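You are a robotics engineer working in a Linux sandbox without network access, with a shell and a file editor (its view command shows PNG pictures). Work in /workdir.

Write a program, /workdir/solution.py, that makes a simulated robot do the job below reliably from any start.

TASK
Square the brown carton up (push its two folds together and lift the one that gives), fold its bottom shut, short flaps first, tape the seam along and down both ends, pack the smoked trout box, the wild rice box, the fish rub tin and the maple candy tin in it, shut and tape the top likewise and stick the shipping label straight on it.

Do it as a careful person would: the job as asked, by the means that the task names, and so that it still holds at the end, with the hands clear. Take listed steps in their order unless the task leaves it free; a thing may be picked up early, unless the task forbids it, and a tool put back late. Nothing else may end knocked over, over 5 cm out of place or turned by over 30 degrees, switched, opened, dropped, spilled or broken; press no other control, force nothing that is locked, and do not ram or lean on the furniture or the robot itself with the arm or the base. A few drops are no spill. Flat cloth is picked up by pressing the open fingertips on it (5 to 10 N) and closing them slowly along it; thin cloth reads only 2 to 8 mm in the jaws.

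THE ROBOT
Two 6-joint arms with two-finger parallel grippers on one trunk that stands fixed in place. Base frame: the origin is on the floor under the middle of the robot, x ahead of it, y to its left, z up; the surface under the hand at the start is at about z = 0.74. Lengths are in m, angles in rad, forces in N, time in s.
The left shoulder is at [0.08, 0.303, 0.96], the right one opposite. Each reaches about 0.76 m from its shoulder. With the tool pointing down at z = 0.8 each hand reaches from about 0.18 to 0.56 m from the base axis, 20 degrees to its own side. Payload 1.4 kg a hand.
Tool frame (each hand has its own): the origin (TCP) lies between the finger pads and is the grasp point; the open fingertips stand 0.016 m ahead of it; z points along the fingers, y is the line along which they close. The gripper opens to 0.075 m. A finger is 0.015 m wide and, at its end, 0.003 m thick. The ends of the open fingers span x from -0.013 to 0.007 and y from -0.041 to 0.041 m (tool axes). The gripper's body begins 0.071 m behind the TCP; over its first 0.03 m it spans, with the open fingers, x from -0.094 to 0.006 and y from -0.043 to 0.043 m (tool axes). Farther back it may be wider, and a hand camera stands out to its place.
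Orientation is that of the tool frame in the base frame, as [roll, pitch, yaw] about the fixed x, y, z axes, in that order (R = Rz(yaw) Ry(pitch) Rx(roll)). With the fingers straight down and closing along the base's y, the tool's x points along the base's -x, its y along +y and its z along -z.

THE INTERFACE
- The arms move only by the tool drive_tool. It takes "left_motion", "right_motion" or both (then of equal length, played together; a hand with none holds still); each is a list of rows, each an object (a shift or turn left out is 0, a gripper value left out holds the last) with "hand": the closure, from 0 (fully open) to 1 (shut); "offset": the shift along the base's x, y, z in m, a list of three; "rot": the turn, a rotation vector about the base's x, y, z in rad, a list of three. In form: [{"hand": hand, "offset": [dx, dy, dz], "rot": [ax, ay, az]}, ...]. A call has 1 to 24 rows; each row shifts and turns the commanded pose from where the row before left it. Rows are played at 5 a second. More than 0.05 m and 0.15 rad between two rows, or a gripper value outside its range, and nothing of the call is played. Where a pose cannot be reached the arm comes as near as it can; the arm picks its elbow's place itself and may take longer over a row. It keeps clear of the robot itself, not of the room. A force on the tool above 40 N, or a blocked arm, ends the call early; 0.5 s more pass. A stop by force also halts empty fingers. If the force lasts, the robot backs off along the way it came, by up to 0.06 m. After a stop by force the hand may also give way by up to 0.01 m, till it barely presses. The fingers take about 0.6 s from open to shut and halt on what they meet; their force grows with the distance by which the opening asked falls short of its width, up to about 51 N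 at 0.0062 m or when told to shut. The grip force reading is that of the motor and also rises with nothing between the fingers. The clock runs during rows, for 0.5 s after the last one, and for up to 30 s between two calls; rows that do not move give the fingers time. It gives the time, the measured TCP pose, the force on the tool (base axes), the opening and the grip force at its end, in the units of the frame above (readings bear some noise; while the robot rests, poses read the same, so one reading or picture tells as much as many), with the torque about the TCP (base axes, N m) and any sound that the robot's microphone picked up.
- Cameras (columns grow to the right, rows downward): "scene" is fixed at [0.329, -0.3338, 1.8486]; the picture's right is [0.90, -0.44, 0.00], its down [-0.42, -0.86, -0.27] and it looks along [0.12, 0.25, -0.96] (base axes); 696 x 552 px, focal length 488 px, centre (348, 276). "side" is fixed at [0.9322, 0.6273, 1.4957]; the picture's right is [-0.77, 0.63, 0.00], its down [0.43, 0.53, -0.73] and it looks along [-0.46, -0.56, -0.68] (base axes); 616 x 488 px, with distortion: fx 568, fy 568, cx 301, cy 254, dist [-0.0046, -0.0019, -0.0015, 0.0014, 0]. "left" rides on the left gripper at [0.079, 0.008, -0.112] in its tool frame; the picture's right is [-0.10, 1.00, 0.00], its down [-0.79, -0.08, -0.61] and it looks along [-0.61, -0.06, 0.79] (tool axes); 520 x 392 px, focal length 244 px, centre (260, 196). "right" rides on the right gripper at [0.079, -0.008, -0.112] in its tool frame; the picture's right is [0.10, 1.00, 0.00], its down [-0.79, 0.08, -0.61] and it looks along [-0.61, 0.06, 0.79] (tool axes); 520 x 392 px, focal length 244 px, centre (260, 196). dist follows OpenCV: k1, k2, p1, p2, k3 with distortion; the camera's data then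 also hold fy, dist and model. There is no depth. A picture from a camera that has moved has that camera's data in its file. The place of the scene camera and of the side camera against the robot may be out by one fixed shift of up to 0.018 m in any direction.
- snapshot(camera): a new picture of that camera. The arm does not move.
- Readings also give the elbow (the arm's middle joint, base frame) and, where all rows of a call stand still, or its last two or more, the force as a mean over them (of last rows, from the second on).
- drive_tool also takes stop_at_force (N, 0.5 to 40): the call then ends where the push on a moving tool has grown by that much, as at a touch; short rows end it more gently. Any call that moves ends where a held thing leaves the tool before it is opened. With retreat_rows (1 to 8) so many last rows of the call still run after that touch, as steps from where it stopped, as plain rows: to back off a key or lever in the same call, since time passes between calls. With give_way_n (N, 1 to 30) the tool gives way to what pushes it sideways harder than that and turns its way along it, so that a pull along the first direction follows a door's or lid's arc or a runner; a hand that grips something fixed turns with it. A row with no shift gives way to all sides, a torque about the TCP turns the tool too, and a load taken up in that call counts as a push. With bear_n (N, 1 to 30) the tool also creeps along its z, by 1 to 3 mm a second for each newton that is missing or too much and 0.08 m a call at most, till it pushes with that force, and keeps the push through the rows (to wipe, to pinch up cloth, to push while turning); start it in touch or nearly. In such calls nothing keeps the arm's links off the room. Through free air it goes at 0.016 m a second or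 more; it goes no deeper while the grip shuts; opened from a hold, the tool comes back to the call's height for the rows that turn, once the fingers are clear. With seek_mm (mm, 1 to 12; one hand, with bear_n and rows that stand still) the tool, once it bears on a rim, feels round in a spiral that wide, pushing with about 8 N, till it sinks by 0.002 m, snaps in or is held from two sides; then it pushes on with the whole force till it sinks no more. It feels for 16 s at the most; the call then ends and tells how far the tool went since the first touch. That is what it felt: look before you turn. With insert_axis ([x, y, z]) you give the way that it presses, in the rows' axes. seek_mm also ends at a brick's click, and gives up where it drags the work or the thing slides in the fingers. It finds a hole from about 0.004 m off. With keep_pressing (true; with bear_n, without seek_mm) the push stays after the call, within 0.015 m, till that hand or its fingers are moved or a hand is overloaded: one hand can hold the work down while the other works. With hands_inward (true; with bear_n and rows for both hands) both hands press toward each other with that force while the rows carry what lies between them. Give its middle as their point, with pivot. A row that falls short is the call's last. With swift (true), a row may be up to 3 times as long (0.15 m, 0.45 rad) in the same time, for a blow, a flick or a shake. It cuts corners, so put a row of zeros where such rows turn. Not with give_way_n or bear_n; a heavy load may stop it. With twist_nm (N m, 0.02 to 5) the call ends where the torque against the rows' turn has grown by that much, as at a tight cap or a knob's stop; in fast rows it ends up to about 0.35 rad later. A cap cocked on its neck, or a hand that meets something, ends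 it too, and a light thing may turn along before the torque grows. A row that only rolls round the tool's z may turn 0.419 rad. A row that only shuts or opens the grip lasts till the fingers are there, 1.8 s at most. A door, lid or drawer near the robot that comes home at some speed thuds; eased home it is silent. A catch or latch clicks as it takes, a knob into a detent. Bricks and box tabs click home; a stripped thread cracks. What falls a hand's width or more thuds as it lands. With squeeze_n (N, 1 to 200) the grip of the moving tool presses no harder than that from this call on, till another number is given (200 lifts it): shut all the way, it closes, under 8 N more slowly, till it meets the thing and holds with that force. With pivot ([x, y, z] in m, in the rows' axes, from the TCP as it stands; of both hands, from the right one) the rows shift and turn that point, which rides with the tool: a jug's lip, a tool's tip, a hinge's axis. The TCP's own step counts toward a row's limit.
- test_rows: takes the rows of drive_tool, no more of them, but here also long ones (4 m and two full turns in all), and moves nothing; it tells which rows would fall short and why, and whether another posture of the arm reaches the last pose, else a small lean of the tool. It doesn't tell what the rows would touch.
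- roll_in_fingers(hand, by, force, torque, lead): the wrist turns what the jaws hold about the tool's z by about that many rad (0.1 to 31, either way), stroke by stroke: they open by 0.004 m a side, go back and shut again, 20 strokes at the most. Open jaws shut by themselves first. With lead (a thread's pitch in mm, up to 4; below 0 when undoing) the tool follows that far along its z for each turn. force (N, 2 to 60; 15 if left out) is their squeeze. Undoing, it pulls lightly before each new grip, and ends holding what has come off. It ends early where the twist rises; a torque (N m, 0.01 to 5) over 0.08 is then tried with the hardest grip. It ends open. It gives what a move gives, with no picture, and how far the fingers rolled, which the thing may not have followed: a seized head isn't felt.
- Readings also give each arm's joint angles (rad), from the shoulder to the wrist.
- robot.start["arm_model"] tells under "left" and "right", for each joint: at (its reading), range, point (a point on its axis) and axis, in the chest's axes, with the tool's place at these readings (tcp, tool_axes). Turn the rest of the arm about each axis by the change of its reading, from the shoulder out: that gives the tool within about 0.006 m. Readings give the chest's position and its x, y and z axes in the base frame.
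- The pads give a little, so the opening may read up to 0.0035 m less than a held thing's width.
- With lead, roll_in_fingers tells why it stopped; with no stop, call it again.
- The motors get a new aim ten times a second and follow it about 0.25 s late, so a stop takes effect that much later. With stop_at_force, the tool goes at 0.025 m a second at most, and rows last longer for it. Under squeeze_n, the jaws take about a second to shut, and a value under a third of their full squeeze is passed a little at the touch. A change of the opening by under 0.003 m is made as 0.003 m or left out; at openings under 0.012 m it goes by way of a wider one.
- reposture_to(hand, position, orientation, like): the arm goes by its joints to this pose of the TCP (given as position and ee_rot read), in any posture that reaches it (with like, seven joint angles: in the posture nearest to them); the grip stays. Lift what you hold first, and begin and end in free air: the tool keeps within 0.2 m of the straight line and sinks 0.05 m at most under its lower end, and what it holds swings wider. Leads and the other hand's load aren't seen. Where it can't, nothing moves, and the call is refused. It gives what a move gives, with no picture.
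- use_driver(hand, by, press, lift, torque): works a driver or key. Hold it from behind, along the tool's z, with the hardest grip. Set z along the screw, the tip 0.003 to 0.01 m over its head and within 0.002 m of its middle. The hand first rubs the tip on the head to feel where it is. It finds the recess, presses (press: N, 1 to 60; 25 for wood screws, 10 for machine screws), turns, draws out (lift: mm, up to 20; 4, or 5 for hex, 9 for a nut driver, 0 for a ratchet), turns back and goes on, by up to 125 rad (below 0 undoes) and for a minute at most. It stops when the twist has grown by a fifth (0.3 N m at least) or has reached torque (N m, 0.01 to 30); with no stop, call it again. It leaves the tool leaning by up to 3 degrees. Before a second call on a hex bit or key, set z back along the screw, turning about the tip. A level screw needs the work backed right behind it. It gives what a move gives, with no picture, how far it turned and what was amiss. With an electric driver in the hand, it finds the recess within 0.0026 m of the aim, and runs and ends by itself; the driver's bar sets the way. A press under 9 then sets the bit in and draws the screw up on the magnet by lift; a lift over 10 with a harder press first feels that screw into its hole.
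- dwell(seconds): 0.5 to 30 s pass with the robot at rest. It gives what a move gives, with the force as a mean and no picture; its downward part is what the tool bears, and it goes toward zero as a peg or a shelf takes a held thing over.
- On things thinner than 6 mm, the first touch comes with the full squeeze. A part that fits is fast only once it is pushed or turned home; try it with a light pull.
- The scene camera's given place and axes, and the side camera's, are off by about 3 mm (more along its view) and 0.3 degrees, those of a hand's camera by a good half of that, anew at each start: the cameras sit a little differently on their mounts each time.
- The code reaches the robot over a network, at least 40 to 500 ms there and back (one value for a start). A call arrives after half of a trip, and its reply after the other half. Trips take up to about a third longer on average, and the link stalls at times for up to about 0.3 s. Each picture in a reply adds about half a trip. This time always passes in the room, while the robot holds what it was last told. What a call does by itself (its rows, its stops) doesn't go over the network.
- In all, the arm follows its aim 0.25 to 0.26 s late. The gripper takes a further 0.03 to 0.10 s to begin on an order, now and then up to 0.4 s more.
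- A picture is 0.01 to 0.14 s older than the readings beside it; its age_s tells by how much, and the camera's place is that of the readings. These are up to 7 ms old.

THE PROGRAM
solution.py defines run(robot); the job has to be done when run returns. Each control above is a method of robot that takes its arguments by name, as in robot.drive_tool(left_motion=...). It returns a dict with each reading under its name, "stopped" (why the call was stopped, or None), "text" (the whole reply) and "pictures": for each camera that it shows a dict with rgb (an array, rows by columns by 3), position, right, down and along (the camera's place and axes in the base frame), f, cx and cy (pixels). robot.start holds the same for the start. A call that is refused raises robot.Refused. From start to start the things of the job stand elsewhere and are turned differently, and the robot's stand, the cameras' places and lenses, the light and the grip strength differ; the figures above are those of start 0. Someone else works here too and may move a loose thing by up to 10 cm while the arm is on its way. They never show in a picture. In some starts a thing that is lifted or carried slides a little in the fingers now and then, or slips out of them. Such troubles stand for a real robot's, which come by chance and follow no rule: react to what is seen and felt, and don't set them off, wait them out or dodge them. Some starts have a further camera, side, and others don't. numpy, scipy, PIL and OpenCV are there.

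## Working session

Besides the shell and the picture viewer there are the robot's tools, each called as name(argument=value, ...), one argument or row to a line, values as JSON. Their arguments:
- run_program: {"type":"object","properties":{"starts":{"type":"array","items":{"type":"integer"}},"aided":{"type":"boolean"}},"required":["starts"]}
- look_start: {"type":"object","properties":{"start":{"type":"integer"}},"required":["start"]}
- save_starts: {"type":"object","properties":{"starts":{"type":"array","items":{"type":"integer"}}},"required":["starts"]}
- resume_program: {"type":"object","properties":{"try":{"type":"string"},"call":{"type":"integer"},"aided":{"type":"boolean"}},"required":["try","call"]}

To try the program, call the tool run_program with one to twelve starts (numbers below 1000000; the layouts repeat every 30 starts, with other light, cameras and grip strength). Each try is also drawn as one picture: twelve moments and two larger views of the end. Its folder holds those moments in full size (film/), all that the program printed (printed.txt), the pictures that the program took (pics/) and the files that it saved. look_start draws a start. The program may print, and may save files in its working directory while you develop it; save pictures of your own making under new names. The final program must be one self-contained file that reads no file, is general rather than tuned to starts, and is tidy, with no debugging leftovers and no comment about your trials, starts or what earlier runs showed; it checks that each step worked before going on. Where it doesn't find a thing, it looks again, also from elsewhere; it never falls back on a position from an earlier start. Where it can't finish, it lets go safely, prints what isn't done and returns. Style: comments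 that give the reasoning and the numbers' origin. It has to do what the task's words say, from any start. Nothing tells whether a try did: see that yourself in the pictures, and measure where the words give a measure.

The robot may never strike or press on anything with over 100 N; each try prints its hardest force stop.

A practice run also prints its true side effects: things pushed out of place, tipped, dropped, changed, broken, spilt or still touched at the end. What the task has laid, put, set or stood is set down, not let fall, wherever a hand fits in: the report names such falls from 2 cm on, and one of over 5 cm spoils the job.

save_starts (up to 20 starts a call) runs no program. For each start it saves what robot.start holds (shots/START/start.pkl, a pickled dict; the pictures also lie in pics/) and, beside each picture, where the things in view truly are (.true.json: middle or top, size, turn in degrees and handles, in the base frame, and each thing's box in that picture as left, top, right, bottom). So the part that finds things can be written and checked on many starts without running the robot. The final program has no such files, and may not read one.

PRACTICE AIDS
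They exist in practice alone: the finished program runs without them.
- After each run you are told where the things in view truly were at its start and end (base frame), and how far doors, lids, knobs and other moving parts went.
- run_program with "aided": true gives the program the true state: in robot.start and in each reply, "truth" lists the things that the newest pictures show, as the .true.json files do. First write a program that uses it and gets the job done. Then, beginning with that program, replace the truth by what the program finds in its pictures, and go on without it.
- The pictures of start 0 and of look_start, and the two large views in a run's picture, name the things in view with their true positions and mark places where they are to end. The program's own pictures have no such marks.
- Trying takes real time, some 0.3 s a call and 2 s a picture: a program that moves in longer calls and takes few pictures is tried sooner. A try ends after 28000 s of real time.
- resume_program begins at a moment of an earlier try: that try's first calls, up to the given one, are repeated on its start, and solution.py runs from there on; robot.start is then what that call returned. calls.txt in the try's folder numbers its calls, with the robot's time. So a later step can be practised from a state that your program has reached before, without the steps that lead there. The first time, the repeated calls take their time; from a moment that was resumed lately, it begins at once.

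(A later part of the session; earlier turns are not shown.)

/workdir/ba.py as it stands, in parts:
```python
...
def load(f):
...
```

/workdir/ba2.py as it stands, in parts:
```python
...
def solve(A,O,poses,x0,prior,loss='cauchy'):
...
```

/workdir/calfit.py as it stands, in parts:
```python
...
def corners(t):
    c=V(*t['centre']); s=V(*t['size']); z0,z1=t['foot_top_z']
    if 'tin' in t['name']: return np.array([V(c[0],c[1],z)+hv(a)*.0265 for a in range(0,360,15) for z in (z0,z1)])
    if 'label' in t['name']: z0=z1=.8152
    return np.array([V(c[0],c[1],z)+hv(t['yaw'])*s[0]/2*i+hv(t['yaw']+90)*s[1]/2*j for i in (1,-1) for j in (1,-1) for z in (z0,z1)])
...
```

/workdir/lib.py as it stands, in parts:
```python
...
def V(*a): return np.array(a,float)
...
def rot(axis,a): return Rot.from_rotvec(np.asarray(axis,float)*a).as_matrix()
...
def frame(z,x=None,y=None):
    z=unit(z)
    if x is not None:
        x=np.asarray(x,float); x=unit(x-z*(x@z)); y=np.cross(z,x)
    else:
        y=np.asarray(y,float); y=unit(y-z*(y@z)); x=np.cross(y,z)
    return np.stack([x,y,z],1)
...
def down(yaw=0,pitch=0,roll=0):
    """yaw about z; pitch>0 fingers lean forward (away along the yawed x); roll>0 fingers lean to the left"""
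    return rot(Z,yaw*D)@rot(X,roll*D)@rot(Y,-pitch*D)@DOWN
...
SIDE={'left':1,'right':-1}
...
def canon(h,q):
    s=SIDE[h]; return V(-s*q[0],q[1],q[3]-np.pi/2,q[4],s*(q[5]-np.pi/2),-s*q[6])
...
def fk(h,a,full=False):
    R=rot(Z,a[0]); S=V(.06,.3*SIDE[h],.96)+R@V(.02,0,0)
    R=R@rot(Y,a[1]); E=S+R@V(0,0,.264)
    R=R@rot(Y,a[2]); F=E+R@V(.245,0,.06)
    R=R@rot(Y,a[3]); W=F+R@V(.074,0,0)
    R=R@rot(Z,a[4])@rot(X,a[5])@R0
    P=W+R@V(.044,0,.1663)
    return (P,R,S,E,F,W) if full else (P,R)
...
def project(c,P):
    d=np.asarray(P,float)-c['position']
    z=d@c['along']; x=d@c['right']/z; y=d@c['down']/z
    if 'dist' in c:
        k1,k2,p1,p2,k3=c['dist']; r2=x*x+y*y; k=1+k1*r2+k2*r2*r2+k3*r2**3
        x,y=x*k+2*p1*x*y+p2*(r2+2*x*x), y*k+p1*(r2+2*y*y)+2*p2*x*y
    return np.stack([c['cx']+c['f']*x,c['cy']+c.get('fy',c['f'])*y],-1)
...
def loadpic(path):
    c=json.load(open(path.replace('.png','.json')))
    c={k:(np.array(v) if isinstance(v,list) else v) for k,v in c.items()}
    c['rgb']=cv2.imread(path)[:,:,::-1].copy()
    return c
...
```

```bash
cd /workdir; cat > ba3.py <<'E'
from ba2 import *
def tau(h,q):
    def U(q):
        P,R,S,E,F,W=fk(h,q,True)
        return 9.81*(.7*(P+R@V(-.042,0,-.11))[2]+.06*(P+R@V(.085,0,-.115))[2]+.35*W[2]+.45*F[2]+.5*(E+F)[2]/2+.5*E[2]+.6*(S+E)[2]/2)
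    return np.array([-(U(q+1e-5*d)-U(q))/1e-5 for d in np.eye(6)])
def prep(A):
    prev={}
    for d in A:
        if d['h']=='scene': continue
        s=SIDE[d['h']]; d['tau']=tau(d['h'],d['q']); q0=prev.get(d['h'],ik(d['h'],V(.16,.58*s,1.0),down(75*s,0))[0]); d['dir']=np.clip((d['q']-q0)/.03,-1,1); prev[d['h']]=d['q']
def model2(A,feat,sig):
    ft=[None if d['h']=='scene' else feat(d) for d in A]
    def poses(x):
        ps=[];Cs=[]
        for k,d in enumerate(A):
            if d['h']=='scene': ps.append(d['p']+x[24:27]); Cs.append(rot(x[27:30],1)@d['C']); continue
            y=x[:12] if d['h']=='left' else x[12:24]
            P,R=fk(d['h'],d['q']+y[:6]+ft[k]@x[30:]); ps.append(P+R@(d['Cp']+y[6:9])); Cs.append(R@rot(y[9:],1)@d['Cr'])
        return np.array(ps),np.array(Cs)
    s=np.r_[([.03]*6+[.0015]*3+[.003]*3)*2,[.01]*3,[.005]*3,sig]
    return poses,np.zeros(len(s)),lambda x:x/s
if __name__=='__main__':
  for f in sorted(glob.glob('runs/080*/trk.pkl')):
    A,O=pickle.load(open(f,'rb')); prep(A)
    if f.endswith('13/trk.pkl'): print(np.array([d['tau'] for d in A[1:14]]).round(2))
    feat=lambda d:np.c_[np.diag(d['tau'])[:,1:],np.diag(np.tanh(d['tau']/.02))[:,3:],np.diag(d['dir'])]
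    x,e,P,C=solve(A,O,*model2(A,feat,[.003,.003,.02,.02,.05]+[.02]*3+[.01]*6))
    print(f[9:16],'med %.2f  in1.5: %.2f'%(np.median(e),(e<1.5).mean()),'scene',(x[24:27]*1e3).round(),(x[27:30]/D).round(2))
    for y in (x[:12],x[12:24]): print('    dq',(y[:6]/D).round(1),'mount',(y[6:9]*1e3).round(1),(y[9:]/D).round(1))
    print('    deg/Nm',(x[30:35]/D).round(2),'lash',(x[35:38]/D).round(2),'dir',(x[38:]/D).round(2))
    print('    per view',np.array([np.median(e[O[:,1]==v]) if (O[:,1]==v).any() else 0 for v in range(27)]).round(1))
E
time ./py ba3.py
```

```text
[[-0.    3.48  4.39 -0.08 -0.01  0.  ]
 [-0.    6.91  4.71  0.23  0.    0.  ]
 [-0.    6.46  4.5   0.03  0.01 -0.  ]
 [-0.    6.03  4.76  0.3  -0.02  0.  ]
 [-0.    7.18  4.49  0.01  0.   -0.  ]
 [ 0.    8.34  4.88  0.44  0.15 -0.  ]
 [-0.    7.    4.65  0.32  0.19  0.04]
 [-0.    5.07  4.67  0.98  0.11 -0.07]
 [-0.    5.8   4.87  1.05 -0.07 -0.  ]
 [-0.    6.65  4.97  0.88 -0.17 -0.07]
 [-0.    3.63  5.32  1.04 -0.    0.07]
 [ 0.    4.65  4.48  0.01 -0.09  0.  ]
 [-0.    6.02  4.76  0.3  -0.02 -0.  ]]
start13 med 0.23  in1.5: 0.89 scene [ -1. -10.  -5.] [-0.08  0.55 -0.21]
    dq [ 0.1  0.6  0.1  1.  -1.2 -1. ] mount [ 1.2  0.9 -3.5] [ 0. -0. -0.]
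    dq [-0.5  0.5  0.3  1.8  0.6  1.7] mount [-1.3 -1.1  1.5] [ 0.1 -0.1  0.1]
    deg/Nm [ 0.04  0.06  0.3   0.91 -1.13] lash [0.06 0.08 0.1 ] dir [-0.14 -0.04 -0.03 -0.02 -0.03 -0.03]
    per view [0.3 0.3 0.1 0.2 0.2 0.3 0.2 0.3 0.3 0.2 0.2 0.2 0.5 0.3 0.2 0.2 0.  0.2 0.4 0.5 0.3 0.4 0.2 0.2 0.3 0.6 0.2]
start17 med 0.26  in1.5: 0.87 scene [ 39. -13.  -6.] [ 0.11  0.62 -0.89]
    dq [-1.4  0.  -0.1 -2.   0.7 -2.3] mount [-3.3 -1.6  2.1] [0.  0.1 0. ]
    dq [-0.7 -0.4  0.7  0.2 -0.9  1. ] mount [ 0.3  1.6 -0.9] [ 0.  -0.1 -0. ]
    deg/Nm [0.07 0.09 0.26 0.68 1.73] lash [ 0.04  0.06 -0.1 ] dir [-0.14 -0.02 -0.01 -0.04 -0.04 -0.03]
    per view [0.2 0.4 0.3 0.3 0.3 0.5 0.1 0.5 0.1 0.3 0.2 0.2 0.2 0.3 0.2 0.2 0.3 0.3 0.4 0.4 0.3 0.3 0.2 0.2 0.3 0.2 0.3]
start2/ med 0.23  in1.5: 0.89 scene [10. 11. -2.] [ 0.28  0.27 -0.54]
    dq [-0.8 -0.3  0.3 -1.6  0.6 -2. ] mount [2.  1.2 0.7] [-0.3 -0.2 -0.1]
    dq [-0.1  0.3 -0.4  0.5 -1.9  1.1] mount [-0.9  0.1  1. ] [-0.   0.1  0. ]
    deg/Nm [0.05 0.05 0.29 0.64 0.21] lash [0.05 0.08 0.01] dir [-0.14 -0.03  0.01 -0.02 -0.05 -0.03]
    per view [0.2 0.2 0.2 0.3 0.2 0.2 0.3 0.3 0.6 0.2 0.2 0.2 0.5 0.2 0.2 0.3 0.  0.3 0.3 0.3 0.3 0.4 0.2 0.2 0.3 0.3 0.3]
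start23 med 0.25  in1.5: 0.89 scene [ -7. -22.  -2.] [-0.22  0.22 -2.66]
    dq [-3.   0.1  0.  -1.9  1.7 -0.9] mount [ 0.7 -1.7  1.1] [ 0. -0.  0.]
    dq [-1.9  1.2 -0.1  3.9 -1.4 -1.9] mount [ 0.8  1.4 -0.6] [ 0.2  0.  -0.1]
    deg/Nm [ 0.03 -0.07  0.51  0.76  0.03] lash [0.08 0.09 0.08] dir [-0.16 -0.04 -0.02 -0.   -0.05 -0.02]
    per view [0.3 0.5 0.3 0.1 0.2 0.3 0.7 0.4 0.3 0.2 0.2 0.3 0.5 0.2 0.4 0.4 0.  0.2 0.3 0.4 0.3 0.2 0.2 0.2 0.2 0.  0.2]
start28 med 0.24  in1.5: 0.90 scene [-3. 16. -7.] [-0.32  0.65 -0.91]
    dq [-0.4  0.5  0.2 -0.  -1.   1. ] mount [2.2 1.6 2. ] [ 0.1  0.  -0. ]
    dq [-0.3  0.3  0.4  1.3 -1.5  1.6] mount [0.8 1.4 0.2] [ 0.1  0.1 -0. ]
    deg/Nm [ 0.03  0.04  0.29  0.95 -1.09] lash [0.07 0.04 0.07] dir [-0.15 -0.04  0.01 -0.02 -0.05 -0.03]
    per view [0.2 0.3 0.5 0.3 0.2 0.3 0.4 0.3 0.3 0.2 0.2 0.3 0.3 0.2 0.4 0.2 0.3 0.3 0.4 0.2 0.3 0.2 0.2 0.2 0.2 0.3 0.3]
start5/ med 0.21  in1.5: 0.89 scene [ 6.  9. -9.] [-0.05  0.46  0.42]
    dq [ 0.5  0.4 -0.3  1.5 -0.5 -3.9] mount [ 0.8 -0.5 -0.9] [ 0.1 -0.1 -0. ]
    dq [ 0.5  0.   0.3 -0.4 -1.2  2.3] mount [ 1.4 -0.5 -1. ] [-0.1 -0.1  0. ]
    deg/Nm [0.06 0.11 0.24 1.34 0.04] lash [ 0.05  0.   -0.01] dir [-0.16 -0.05 -0.01 -0.04 -0.05 -0.05]
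    per view [0.2 0.2 0.3 0.3 0.2 0.4 0.4 0.3 0.2 0.2 0.2 0.2 0.3 0.2 0.2 0.1 0.  0.2 0.2 0.6 0.2 0.2 0.2 0.2 0.2 0.  0.2]
real	0m14.674s
user	0m21.642s
sys	0m0.160s
```

```bash
cd /workdir; cat > ba4.py <<'E'
from ba3 import *
from calfit import corners
def truescene(s):
    c=loadpic('shots/%d/pics/000_scene.png'%s); obs=[]
    for t in json.load(open('shots/%d/pics/000_scene.true.json'%s))['things']:
        if t.get('box') and t['name'].endswith(('tin','box','label')):
            K=corners(t); uv=project(c,K); b=np.array(t['box'],float); e=b-np.r_[uv.min(0),uv.max(0)]
            if (abs(e[2:]-e[:2])<2.5).all(): obs.append((K,b))
    C=frame(c['along'],x=c['right'])
    def mk(x): Q=rot(x[3:],1)@C; return dict(c,position=c['position']+x[:3],right=Q[:,0],down=Q[:,1],along=Q[:,2])
    def F(x): return np.r_[np.concatenate([b-np.r_[project(mk(x),K).min(0),project(mk(x),K).max(0)] for K,b in obs])/.5,x[:3]/.01,x[3:]/.005]
    return least_squares(F,np.zeros(6),x_scale=.01).x,len(obs)
CO=V(0,.05,.06,.3,.8,0)*D; LA=V(0,0,0,.06,.06,.04)*D; DI=-V(.15,.04,.01,.02,.04,.03)*D
def model3(A,sb):
    ft=[None if d['h']=='scene' else CO*d['tau']+LA*np.tanh(d['tau']/.02)+DI*d['dir'] for d in A]
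    def poses(x):
        ps=[];Cs=[]
        for k,d in enumerate(A):
            if d['h']=='scene': ps.append(d['p']+x[24:27]); Cs.append(rot(x[27:30],1)@d['C']); continue
            y=x[:12] if d['h']=='left' else x[12:24]; z=x[30:36] if d['h']=='left' else x[36:42]; b0=V(.06,.3*SIDE[d['h']],.9)
            P,R=fk(d['h'],d['q']+y[:6]+ft[k]); Q=rot(z[3:]*V(1,1,0),1); P=b0+z[:3]+Q@(P-b0); R=Q@R
            ps.append(P+R@(d['Cp']+y[6:9])); Cs.append(R@rot(y[9:],1)@d['Cr'])
        return np.array(ps),np.array(Cs)
    s=np.r_[([.03]*6+[.0015]*3+[.003]*3)*2,[.01]*3,[.005]*3,([sb]*3+[sb]*3)*2]
    return poses,np.zeros(len(s)),lambda x:x/s
if __name__=='__main__':
  for f in sorted(glob.glob('runs/080*/trk.pkl')):
    A,O=pickle.load(open(f,'rb')); prep(A); s=int(f.split('start')[1].split('/')[0])
    t,n=truescene(s); x,e,P,C=solve(A,O,*model3(A,.01))
    print(s,'med %.2f  in1.5: %.2f'%(np.median(e),(e<1.5).mean()),'scene',(x[24:27]*1e3).round(),(x[27:30]/D).round(2),'true',(t[:3]*1e3).round(),(t[3:]/D).round(2),n)
    for y,z in ((x[:12],x[30:36]),(x[12:24],x[36:])): print('    dq',(y[:6]/D).round(1),'mount',(y[6:9]*1e3).round(1),(y[9:]/D).round(1),'base',(z[:3]*1e3).round(1),(z[3:5]/D).round(2))
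E
time ./py ba4.py
```

```text
13 med 0.23  in1.5: 0.89 scene [-4. -7.  0.] [-0.08  0.28 -0.  ] true [-3. -8.  4.] [-0.12  0.02 -0.02] 2
    dq [ 0.2  0.6 -0.4  1.4 -1.2 -0.9] mount [ 1.   0.7 -4.2] [-0.  0. -0.] base [ 1.   4.4 -1.7] [ 0.03 -0.59]
    dq [-0.4  0.3  0.1  2.   0.7  1.7] mount [-0.9 -1.1  1.5] [ 0.1 -0.1  0.1] base [3.1 2.5 1.5] [-0.15 -0.21]
17 med 0.26  in1.5: 0.88 scene [16. -4.  0.] [-0.05  0.06  0.02] true [17. -4.  1.] [-0.12 -0.18  0.17] 3
    dq [-0.5  0.3 -0.3 -2.   0.8 -2.3] mount [-2.5 -1.7  2.2] [0.  0.1 0. ] base [-13.2   3.9  -0.3] [-0.11 -0.5 ]
    dq [ 0.3  0.4  0.3  0.3 -0.9  1. ] mount [ 0.3  1.7 -1.2] [ 0. -0. -0.] base [-3.   0.1 -0.1] [ 0.02 -0.86]
2 med 0.23  in1.5: 0.89 scene [ 6. 10. -1.] [ 0.19  0.12 -0.05] true [ 6. 13.  6.] [ 0.24  0.05 -0.  ] 4
    dq [-0.3 -0.1  0.1 -1.5  0.6 -2. ] mount [1.9 1.4 0.8] [-0.2 -0.2 -0.1] base [-5.8 -5.  -0.1] [-0.18 -0.45]
    dq [ 0.5  0.3 -0.5  0.5 -1.9  1.1] mount [-0.9  0.   1.2] [-0.   0.1  0. ] base [ 0.1 -4.9  1. ] [ 0.   -0.36]
23 med 0.21  in1.5: 0.89 scene [-8.  1. -6.] [-0.08  0.27 -0.16] true [-8. -3. -4.] [-0.03  0.08 -0.41] 4
    dq [-0.2  1.  -0.  -2.6  1.8 -1. ] mount [ 0.2 -2.  -0.4] [0. 0. 0.] base [-10.9  -2.5   6.9] [ 0.08 -0.9 ]
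    dq [ 0.8  0.1 -0.1  4.  -1.3 -1.9] mount [ 0.9  1.1 -0.7] [ 0.2 -0.  -0.1] base [19.1  1.5 -0.7] [0.19 0.06]
28 med 0.23  in1.5: 0.90 scene [-6. 10. -3.] [-0.06  0.41 -0.11] true [-3. 12. -0.] [ 0.08  0.3  -0.17] 5
    dq [ 0.4  0.2  0.2  0.1 -1.   1. ] mount [2.  1.5 1.9] [ 0.1  0.  -0. ] base [-2.1 -5.1  2.2] [ 0.23 -0.6 ]
    dq [ 0.7  0.3  0.7  1.1 -1.5  1.6] mount [0.5 1.4 0.3] [ 0.1  0.  -0. ] base [ 7.7 -5.3  1.2] [ 0.6  -0.75]
5 med 0.21  in1.5: 0.90 scene [3. 5. 0.] [0.05 0.19 0.01] true [ 5. 10.  4.] [-0.01 -0.    0.14] 3
    dq [-0.   0.7 -0.7  1.8 -0.5 -3.9] mount [ 0.8 -0.5 -1.5] [ 0.1 -0.1 -0. ] base [ 1.  -0.3 -1.4] [ 0.07 -0.64]
    dq [ 0.2  0.1  0.2 -0.3 -1.2  2.3] mount [ 2.  -0.4 -1. ] [-0.1 -0.1  0. ] base [-3.7 -5.1  1.1] [ 0.04 -0.26]
real	0m15.765s
user	0m22.830s
sys	0m0.160s
```

```bash
cd /workdir; cat > ba5.py <<'E'
from ba4 import *
def anchored(A,O,s,t):
    """true points of tracks that lie on the tops of goods / label"""
    T={x['name']:x for d in A for x in d['T']}; C=rot(t[3:],1)@A[0]['C']; p=A[0]['p']+t[:3]; out={}
    for k,v,i in O[O[:,1]==0]:
        r=C@A[0]['b'][i]
        for n,x in T.items():
            if n.endswith(('tin','box','label')):
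                z=x['foot_top_z'][1]-(.001 if 'label' in n else 0); P=p+r*(z-p[2])/r[2]; l=rot(Z,-x['yaw']*D)@(P-x['centre'])
                if (np.hypot(*l[:2])<.023 if 'tin' in n else (abs(l[:2])<V(*x['size'][:2])/2-.004).all()): out[k]=P
    return out
if __name__=='__main__':
  for f in sorted(glob.glob('runs/080*/trk.pkl')):
    A,O=pickle.load(open(f,'rb')); prep(A); s=int(f.split('start')[1].split('/')[0])
    t,n=truescene(s); an=anchored(A,O,s,t); poses,x0,pr=model3(A,.01)
    x,e,P,C=solve(A,O,poses,x0,lambda x:np.r_[pr(x),x[[33,34,39,40]]/1e-4])
    E=np.array([P[k]-p for k,p in an.items()]); g=np.median(E,0)
    print(s,'med %.2f  in1.5: %.2f'%(np.median(e),(e<1.5).mean()),'scene',(x[24:27]*1e3).round(),(x[27:30]/D).round(2),'true',(t[:3]*1e3).round(),(t[3:]/D).round(2),'gauge',(g*1e3).round(1),len(E),(np.median(abs(E-g),0)*1e3).round(1))
    st=pickle.load(open('shots/%d/start.pkl'%s,'rb'))
    for h,y,z in (('left',x[:12],x[30:36]),('right',x[12:24],x[36:])):
        o=''
        for q in (canon(h,st[h+'_joint angles']),ik(h,V(.35,.3*SIDE[h],.9),down(0))[0],ik(h,V(.4,.1*SIDE[h],.8),down(0))[0]):
            o+=' %s'%((fk(h,q+y[:6]+CO*tau(h,q))[0]+z[:3]-g-fk(h,q)[0])*1e3).round()
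        print('    dq',(y[:6]/D).round(1),'mount',(y[6:9]*1e3).round(),'base',((z[:3]-g)*1e3).round(1),'err at',o)
E
time ./py ba5.py
```

```text
13 med 0.24  in1.5: 0.89 scene [-1. -7. -0.] [-0.06  0.54 -0.01] true [-3. -8.  4.] [-0.12  0.02 -0.02] gauge [-11.6   1.5  -3.6] 22 [0.4 0.4 1.8]
    dq [ 0.2  0.6 -0.4  1.4 -1.2 -0.9] mount [ 1.  1. -4.] base [10.8  3.1  3.1] err at  [6. 1. 2.] [5. 0. 0.] [ 3.  4. -2.]
    dq [-0.3  0.6  0.   1.9  0.6  1.7] mount [-1. -1.  1.] base [13.1  1.   4.6] err at  [ 7. -5. -1.] [3. 3. 1.] [ 2. -4. -1.]
17 med 0.26  in1.5: 0.87 scene [23. -5. -0.] [0.05 0.55 0.04] true [17. -4.  1.] [-0.12 -0.18  0.17] gauge [-10.8   2.3  -6.1] 31 [0.4 0.3 1.9]
    dq [-0.5  0.4 -0.4 -1.9  0.8 -2.3] mount [-3. -2.  2.] base [-5.9  2.3  6.3] err at  [ 3. -2.  2.] [2. 0. 2.] [-1. -4. -0.]
    dq [ 0.3  0.   0.3  0.3 -0.9  1. ] mount [ 1.  2. -1.] base [ 4.5 -1.7  6.4] err at  [ 2. -4.  2.] [-0. -2.  3.] [-1. -5.  1.]
2 med 0.23  in1.5: 0.89 scene [ 7.  9. -3.] [ 0.28  0.27 -0.06] true [ 6. 13.  6.] [ 0.24  0.05 -0.  ] gauge [-4.1 -6.1 -4.1] 4 [0.8 1.1 1.1]
    dq [-0.3 -0.3  0.2 -1.5  0.6 -2. ] mount [2. 1. 1.] base [-2.5  1.1  5.6] err at  [1. 3. 4.] [2. 0. 3.] [ 1. -2.  2.]
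    dq [ 0.5  0.2 -0.5  0.5 -1.9  1.1] mount [-1.  0.  1.] base [3.6 2.1 5.2] err at  [1. 1. 4.] [ 2. -0.  4.] [ 2. -0.  2.]
23 med 0.23  in1.5: 0.88 scene [-8.  1. -8.] [-0.19  0.37 -0.15] true [-8. -3. -4.] [-0.03  0.08 -0.41] gauge [-5.7  0.3 -1.3] 9 [0.2 0.2 0.9]
    dq [-0.3  0.5  0.1 -2.6  1.8 -0.9] mount [ 1. -1.  1.] base [-4.9 -4.3 10.9] err at  [ 6. -2.  4.] [ 3. -1.  4.] [ 2. -5.  1.]
    dq [ 0.6  0.4 -0.3  4.2 -1.4 -1.9] mount [ 0.  1. -1.] base [23.8  2.3 -0.6] err at  [ 12. -13.  -3.] [ 6. -0.  0.] [ 6. -8. -3.]
28 med 0.24  in1.5: 0.90 scene [-4. 14. -7.] [-0.4   0.61 -0.11] true [-3. 12. -0.] [ 0.08  0.3  -0.17] gauge [-7.6 -7.4 -4.8] 33 [0.3 0.3 1.2]
    dq [ 0.4  0.   0.3  0.  -1.   1. ] mount [2. 2. 2.] base [ 4.8 -0.4  7. ] err at  [ 3. -2.  3.] [ 1. -1.  4.] [1. 2. 3.]
    dq [ 0.6  0.   0.8  1.1 -1.5  1.6] mount [1. 1. 1.] base [14.   1.3 10. ] err at  [ 6. -2.  5.] [3. 1. 6.] [ 3. -4.  4.]
5 med 0.22  in1.5: 0.90 scene [ 5.  7. -2.] [-0.07  0.43  0.02] true [ 5. 10.  4.] [-0.01 -0.    0.14] gauge [-7.5 -5.2 -6.5] 10 [0.6 0.2 1.6]
    dq [-0.   0.6 -0.6  1.8 -0.5 -3.9] mount [ 1. -0. -1.] base [7.3 3.9 6.7] err at  [2. 0. 7.] [ 1. -0.  5.] [-0.  3.  2.]
    dq [ 0.2  0.4  0.1 -0.3 -1.3  2.3] mount [ 2. -1. -1.] base [ 2.9 -0.4  8.2] err at  [ 4. -1.  1.] [ 1. -1.  3.] [ 1. -2.  1.]
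real	0m16.398s
user	0m22.995s
sys	0m0.235s
```

```bash
cd /workdir; ls
```

```text
__pycache__
ba.py
ba2.py
ba3.py
ba4.py
ba5.py
calfit.py
cam.py
cap.py
cl.py
core.py
crop.py
dry.py
fe.py
fl.py
gn.py
ident.py
l
l.txt
lab1.py
lab2.py
last
lay.py
lib.py
ll
mont.py
pics
pk.py
py
r.txt
runs
s4.py
s5.py
search.py
search2.py
search3.py
shots
solution.py
src
st.py
stage.py
start0
truth0.pkl
v
vs.py
```

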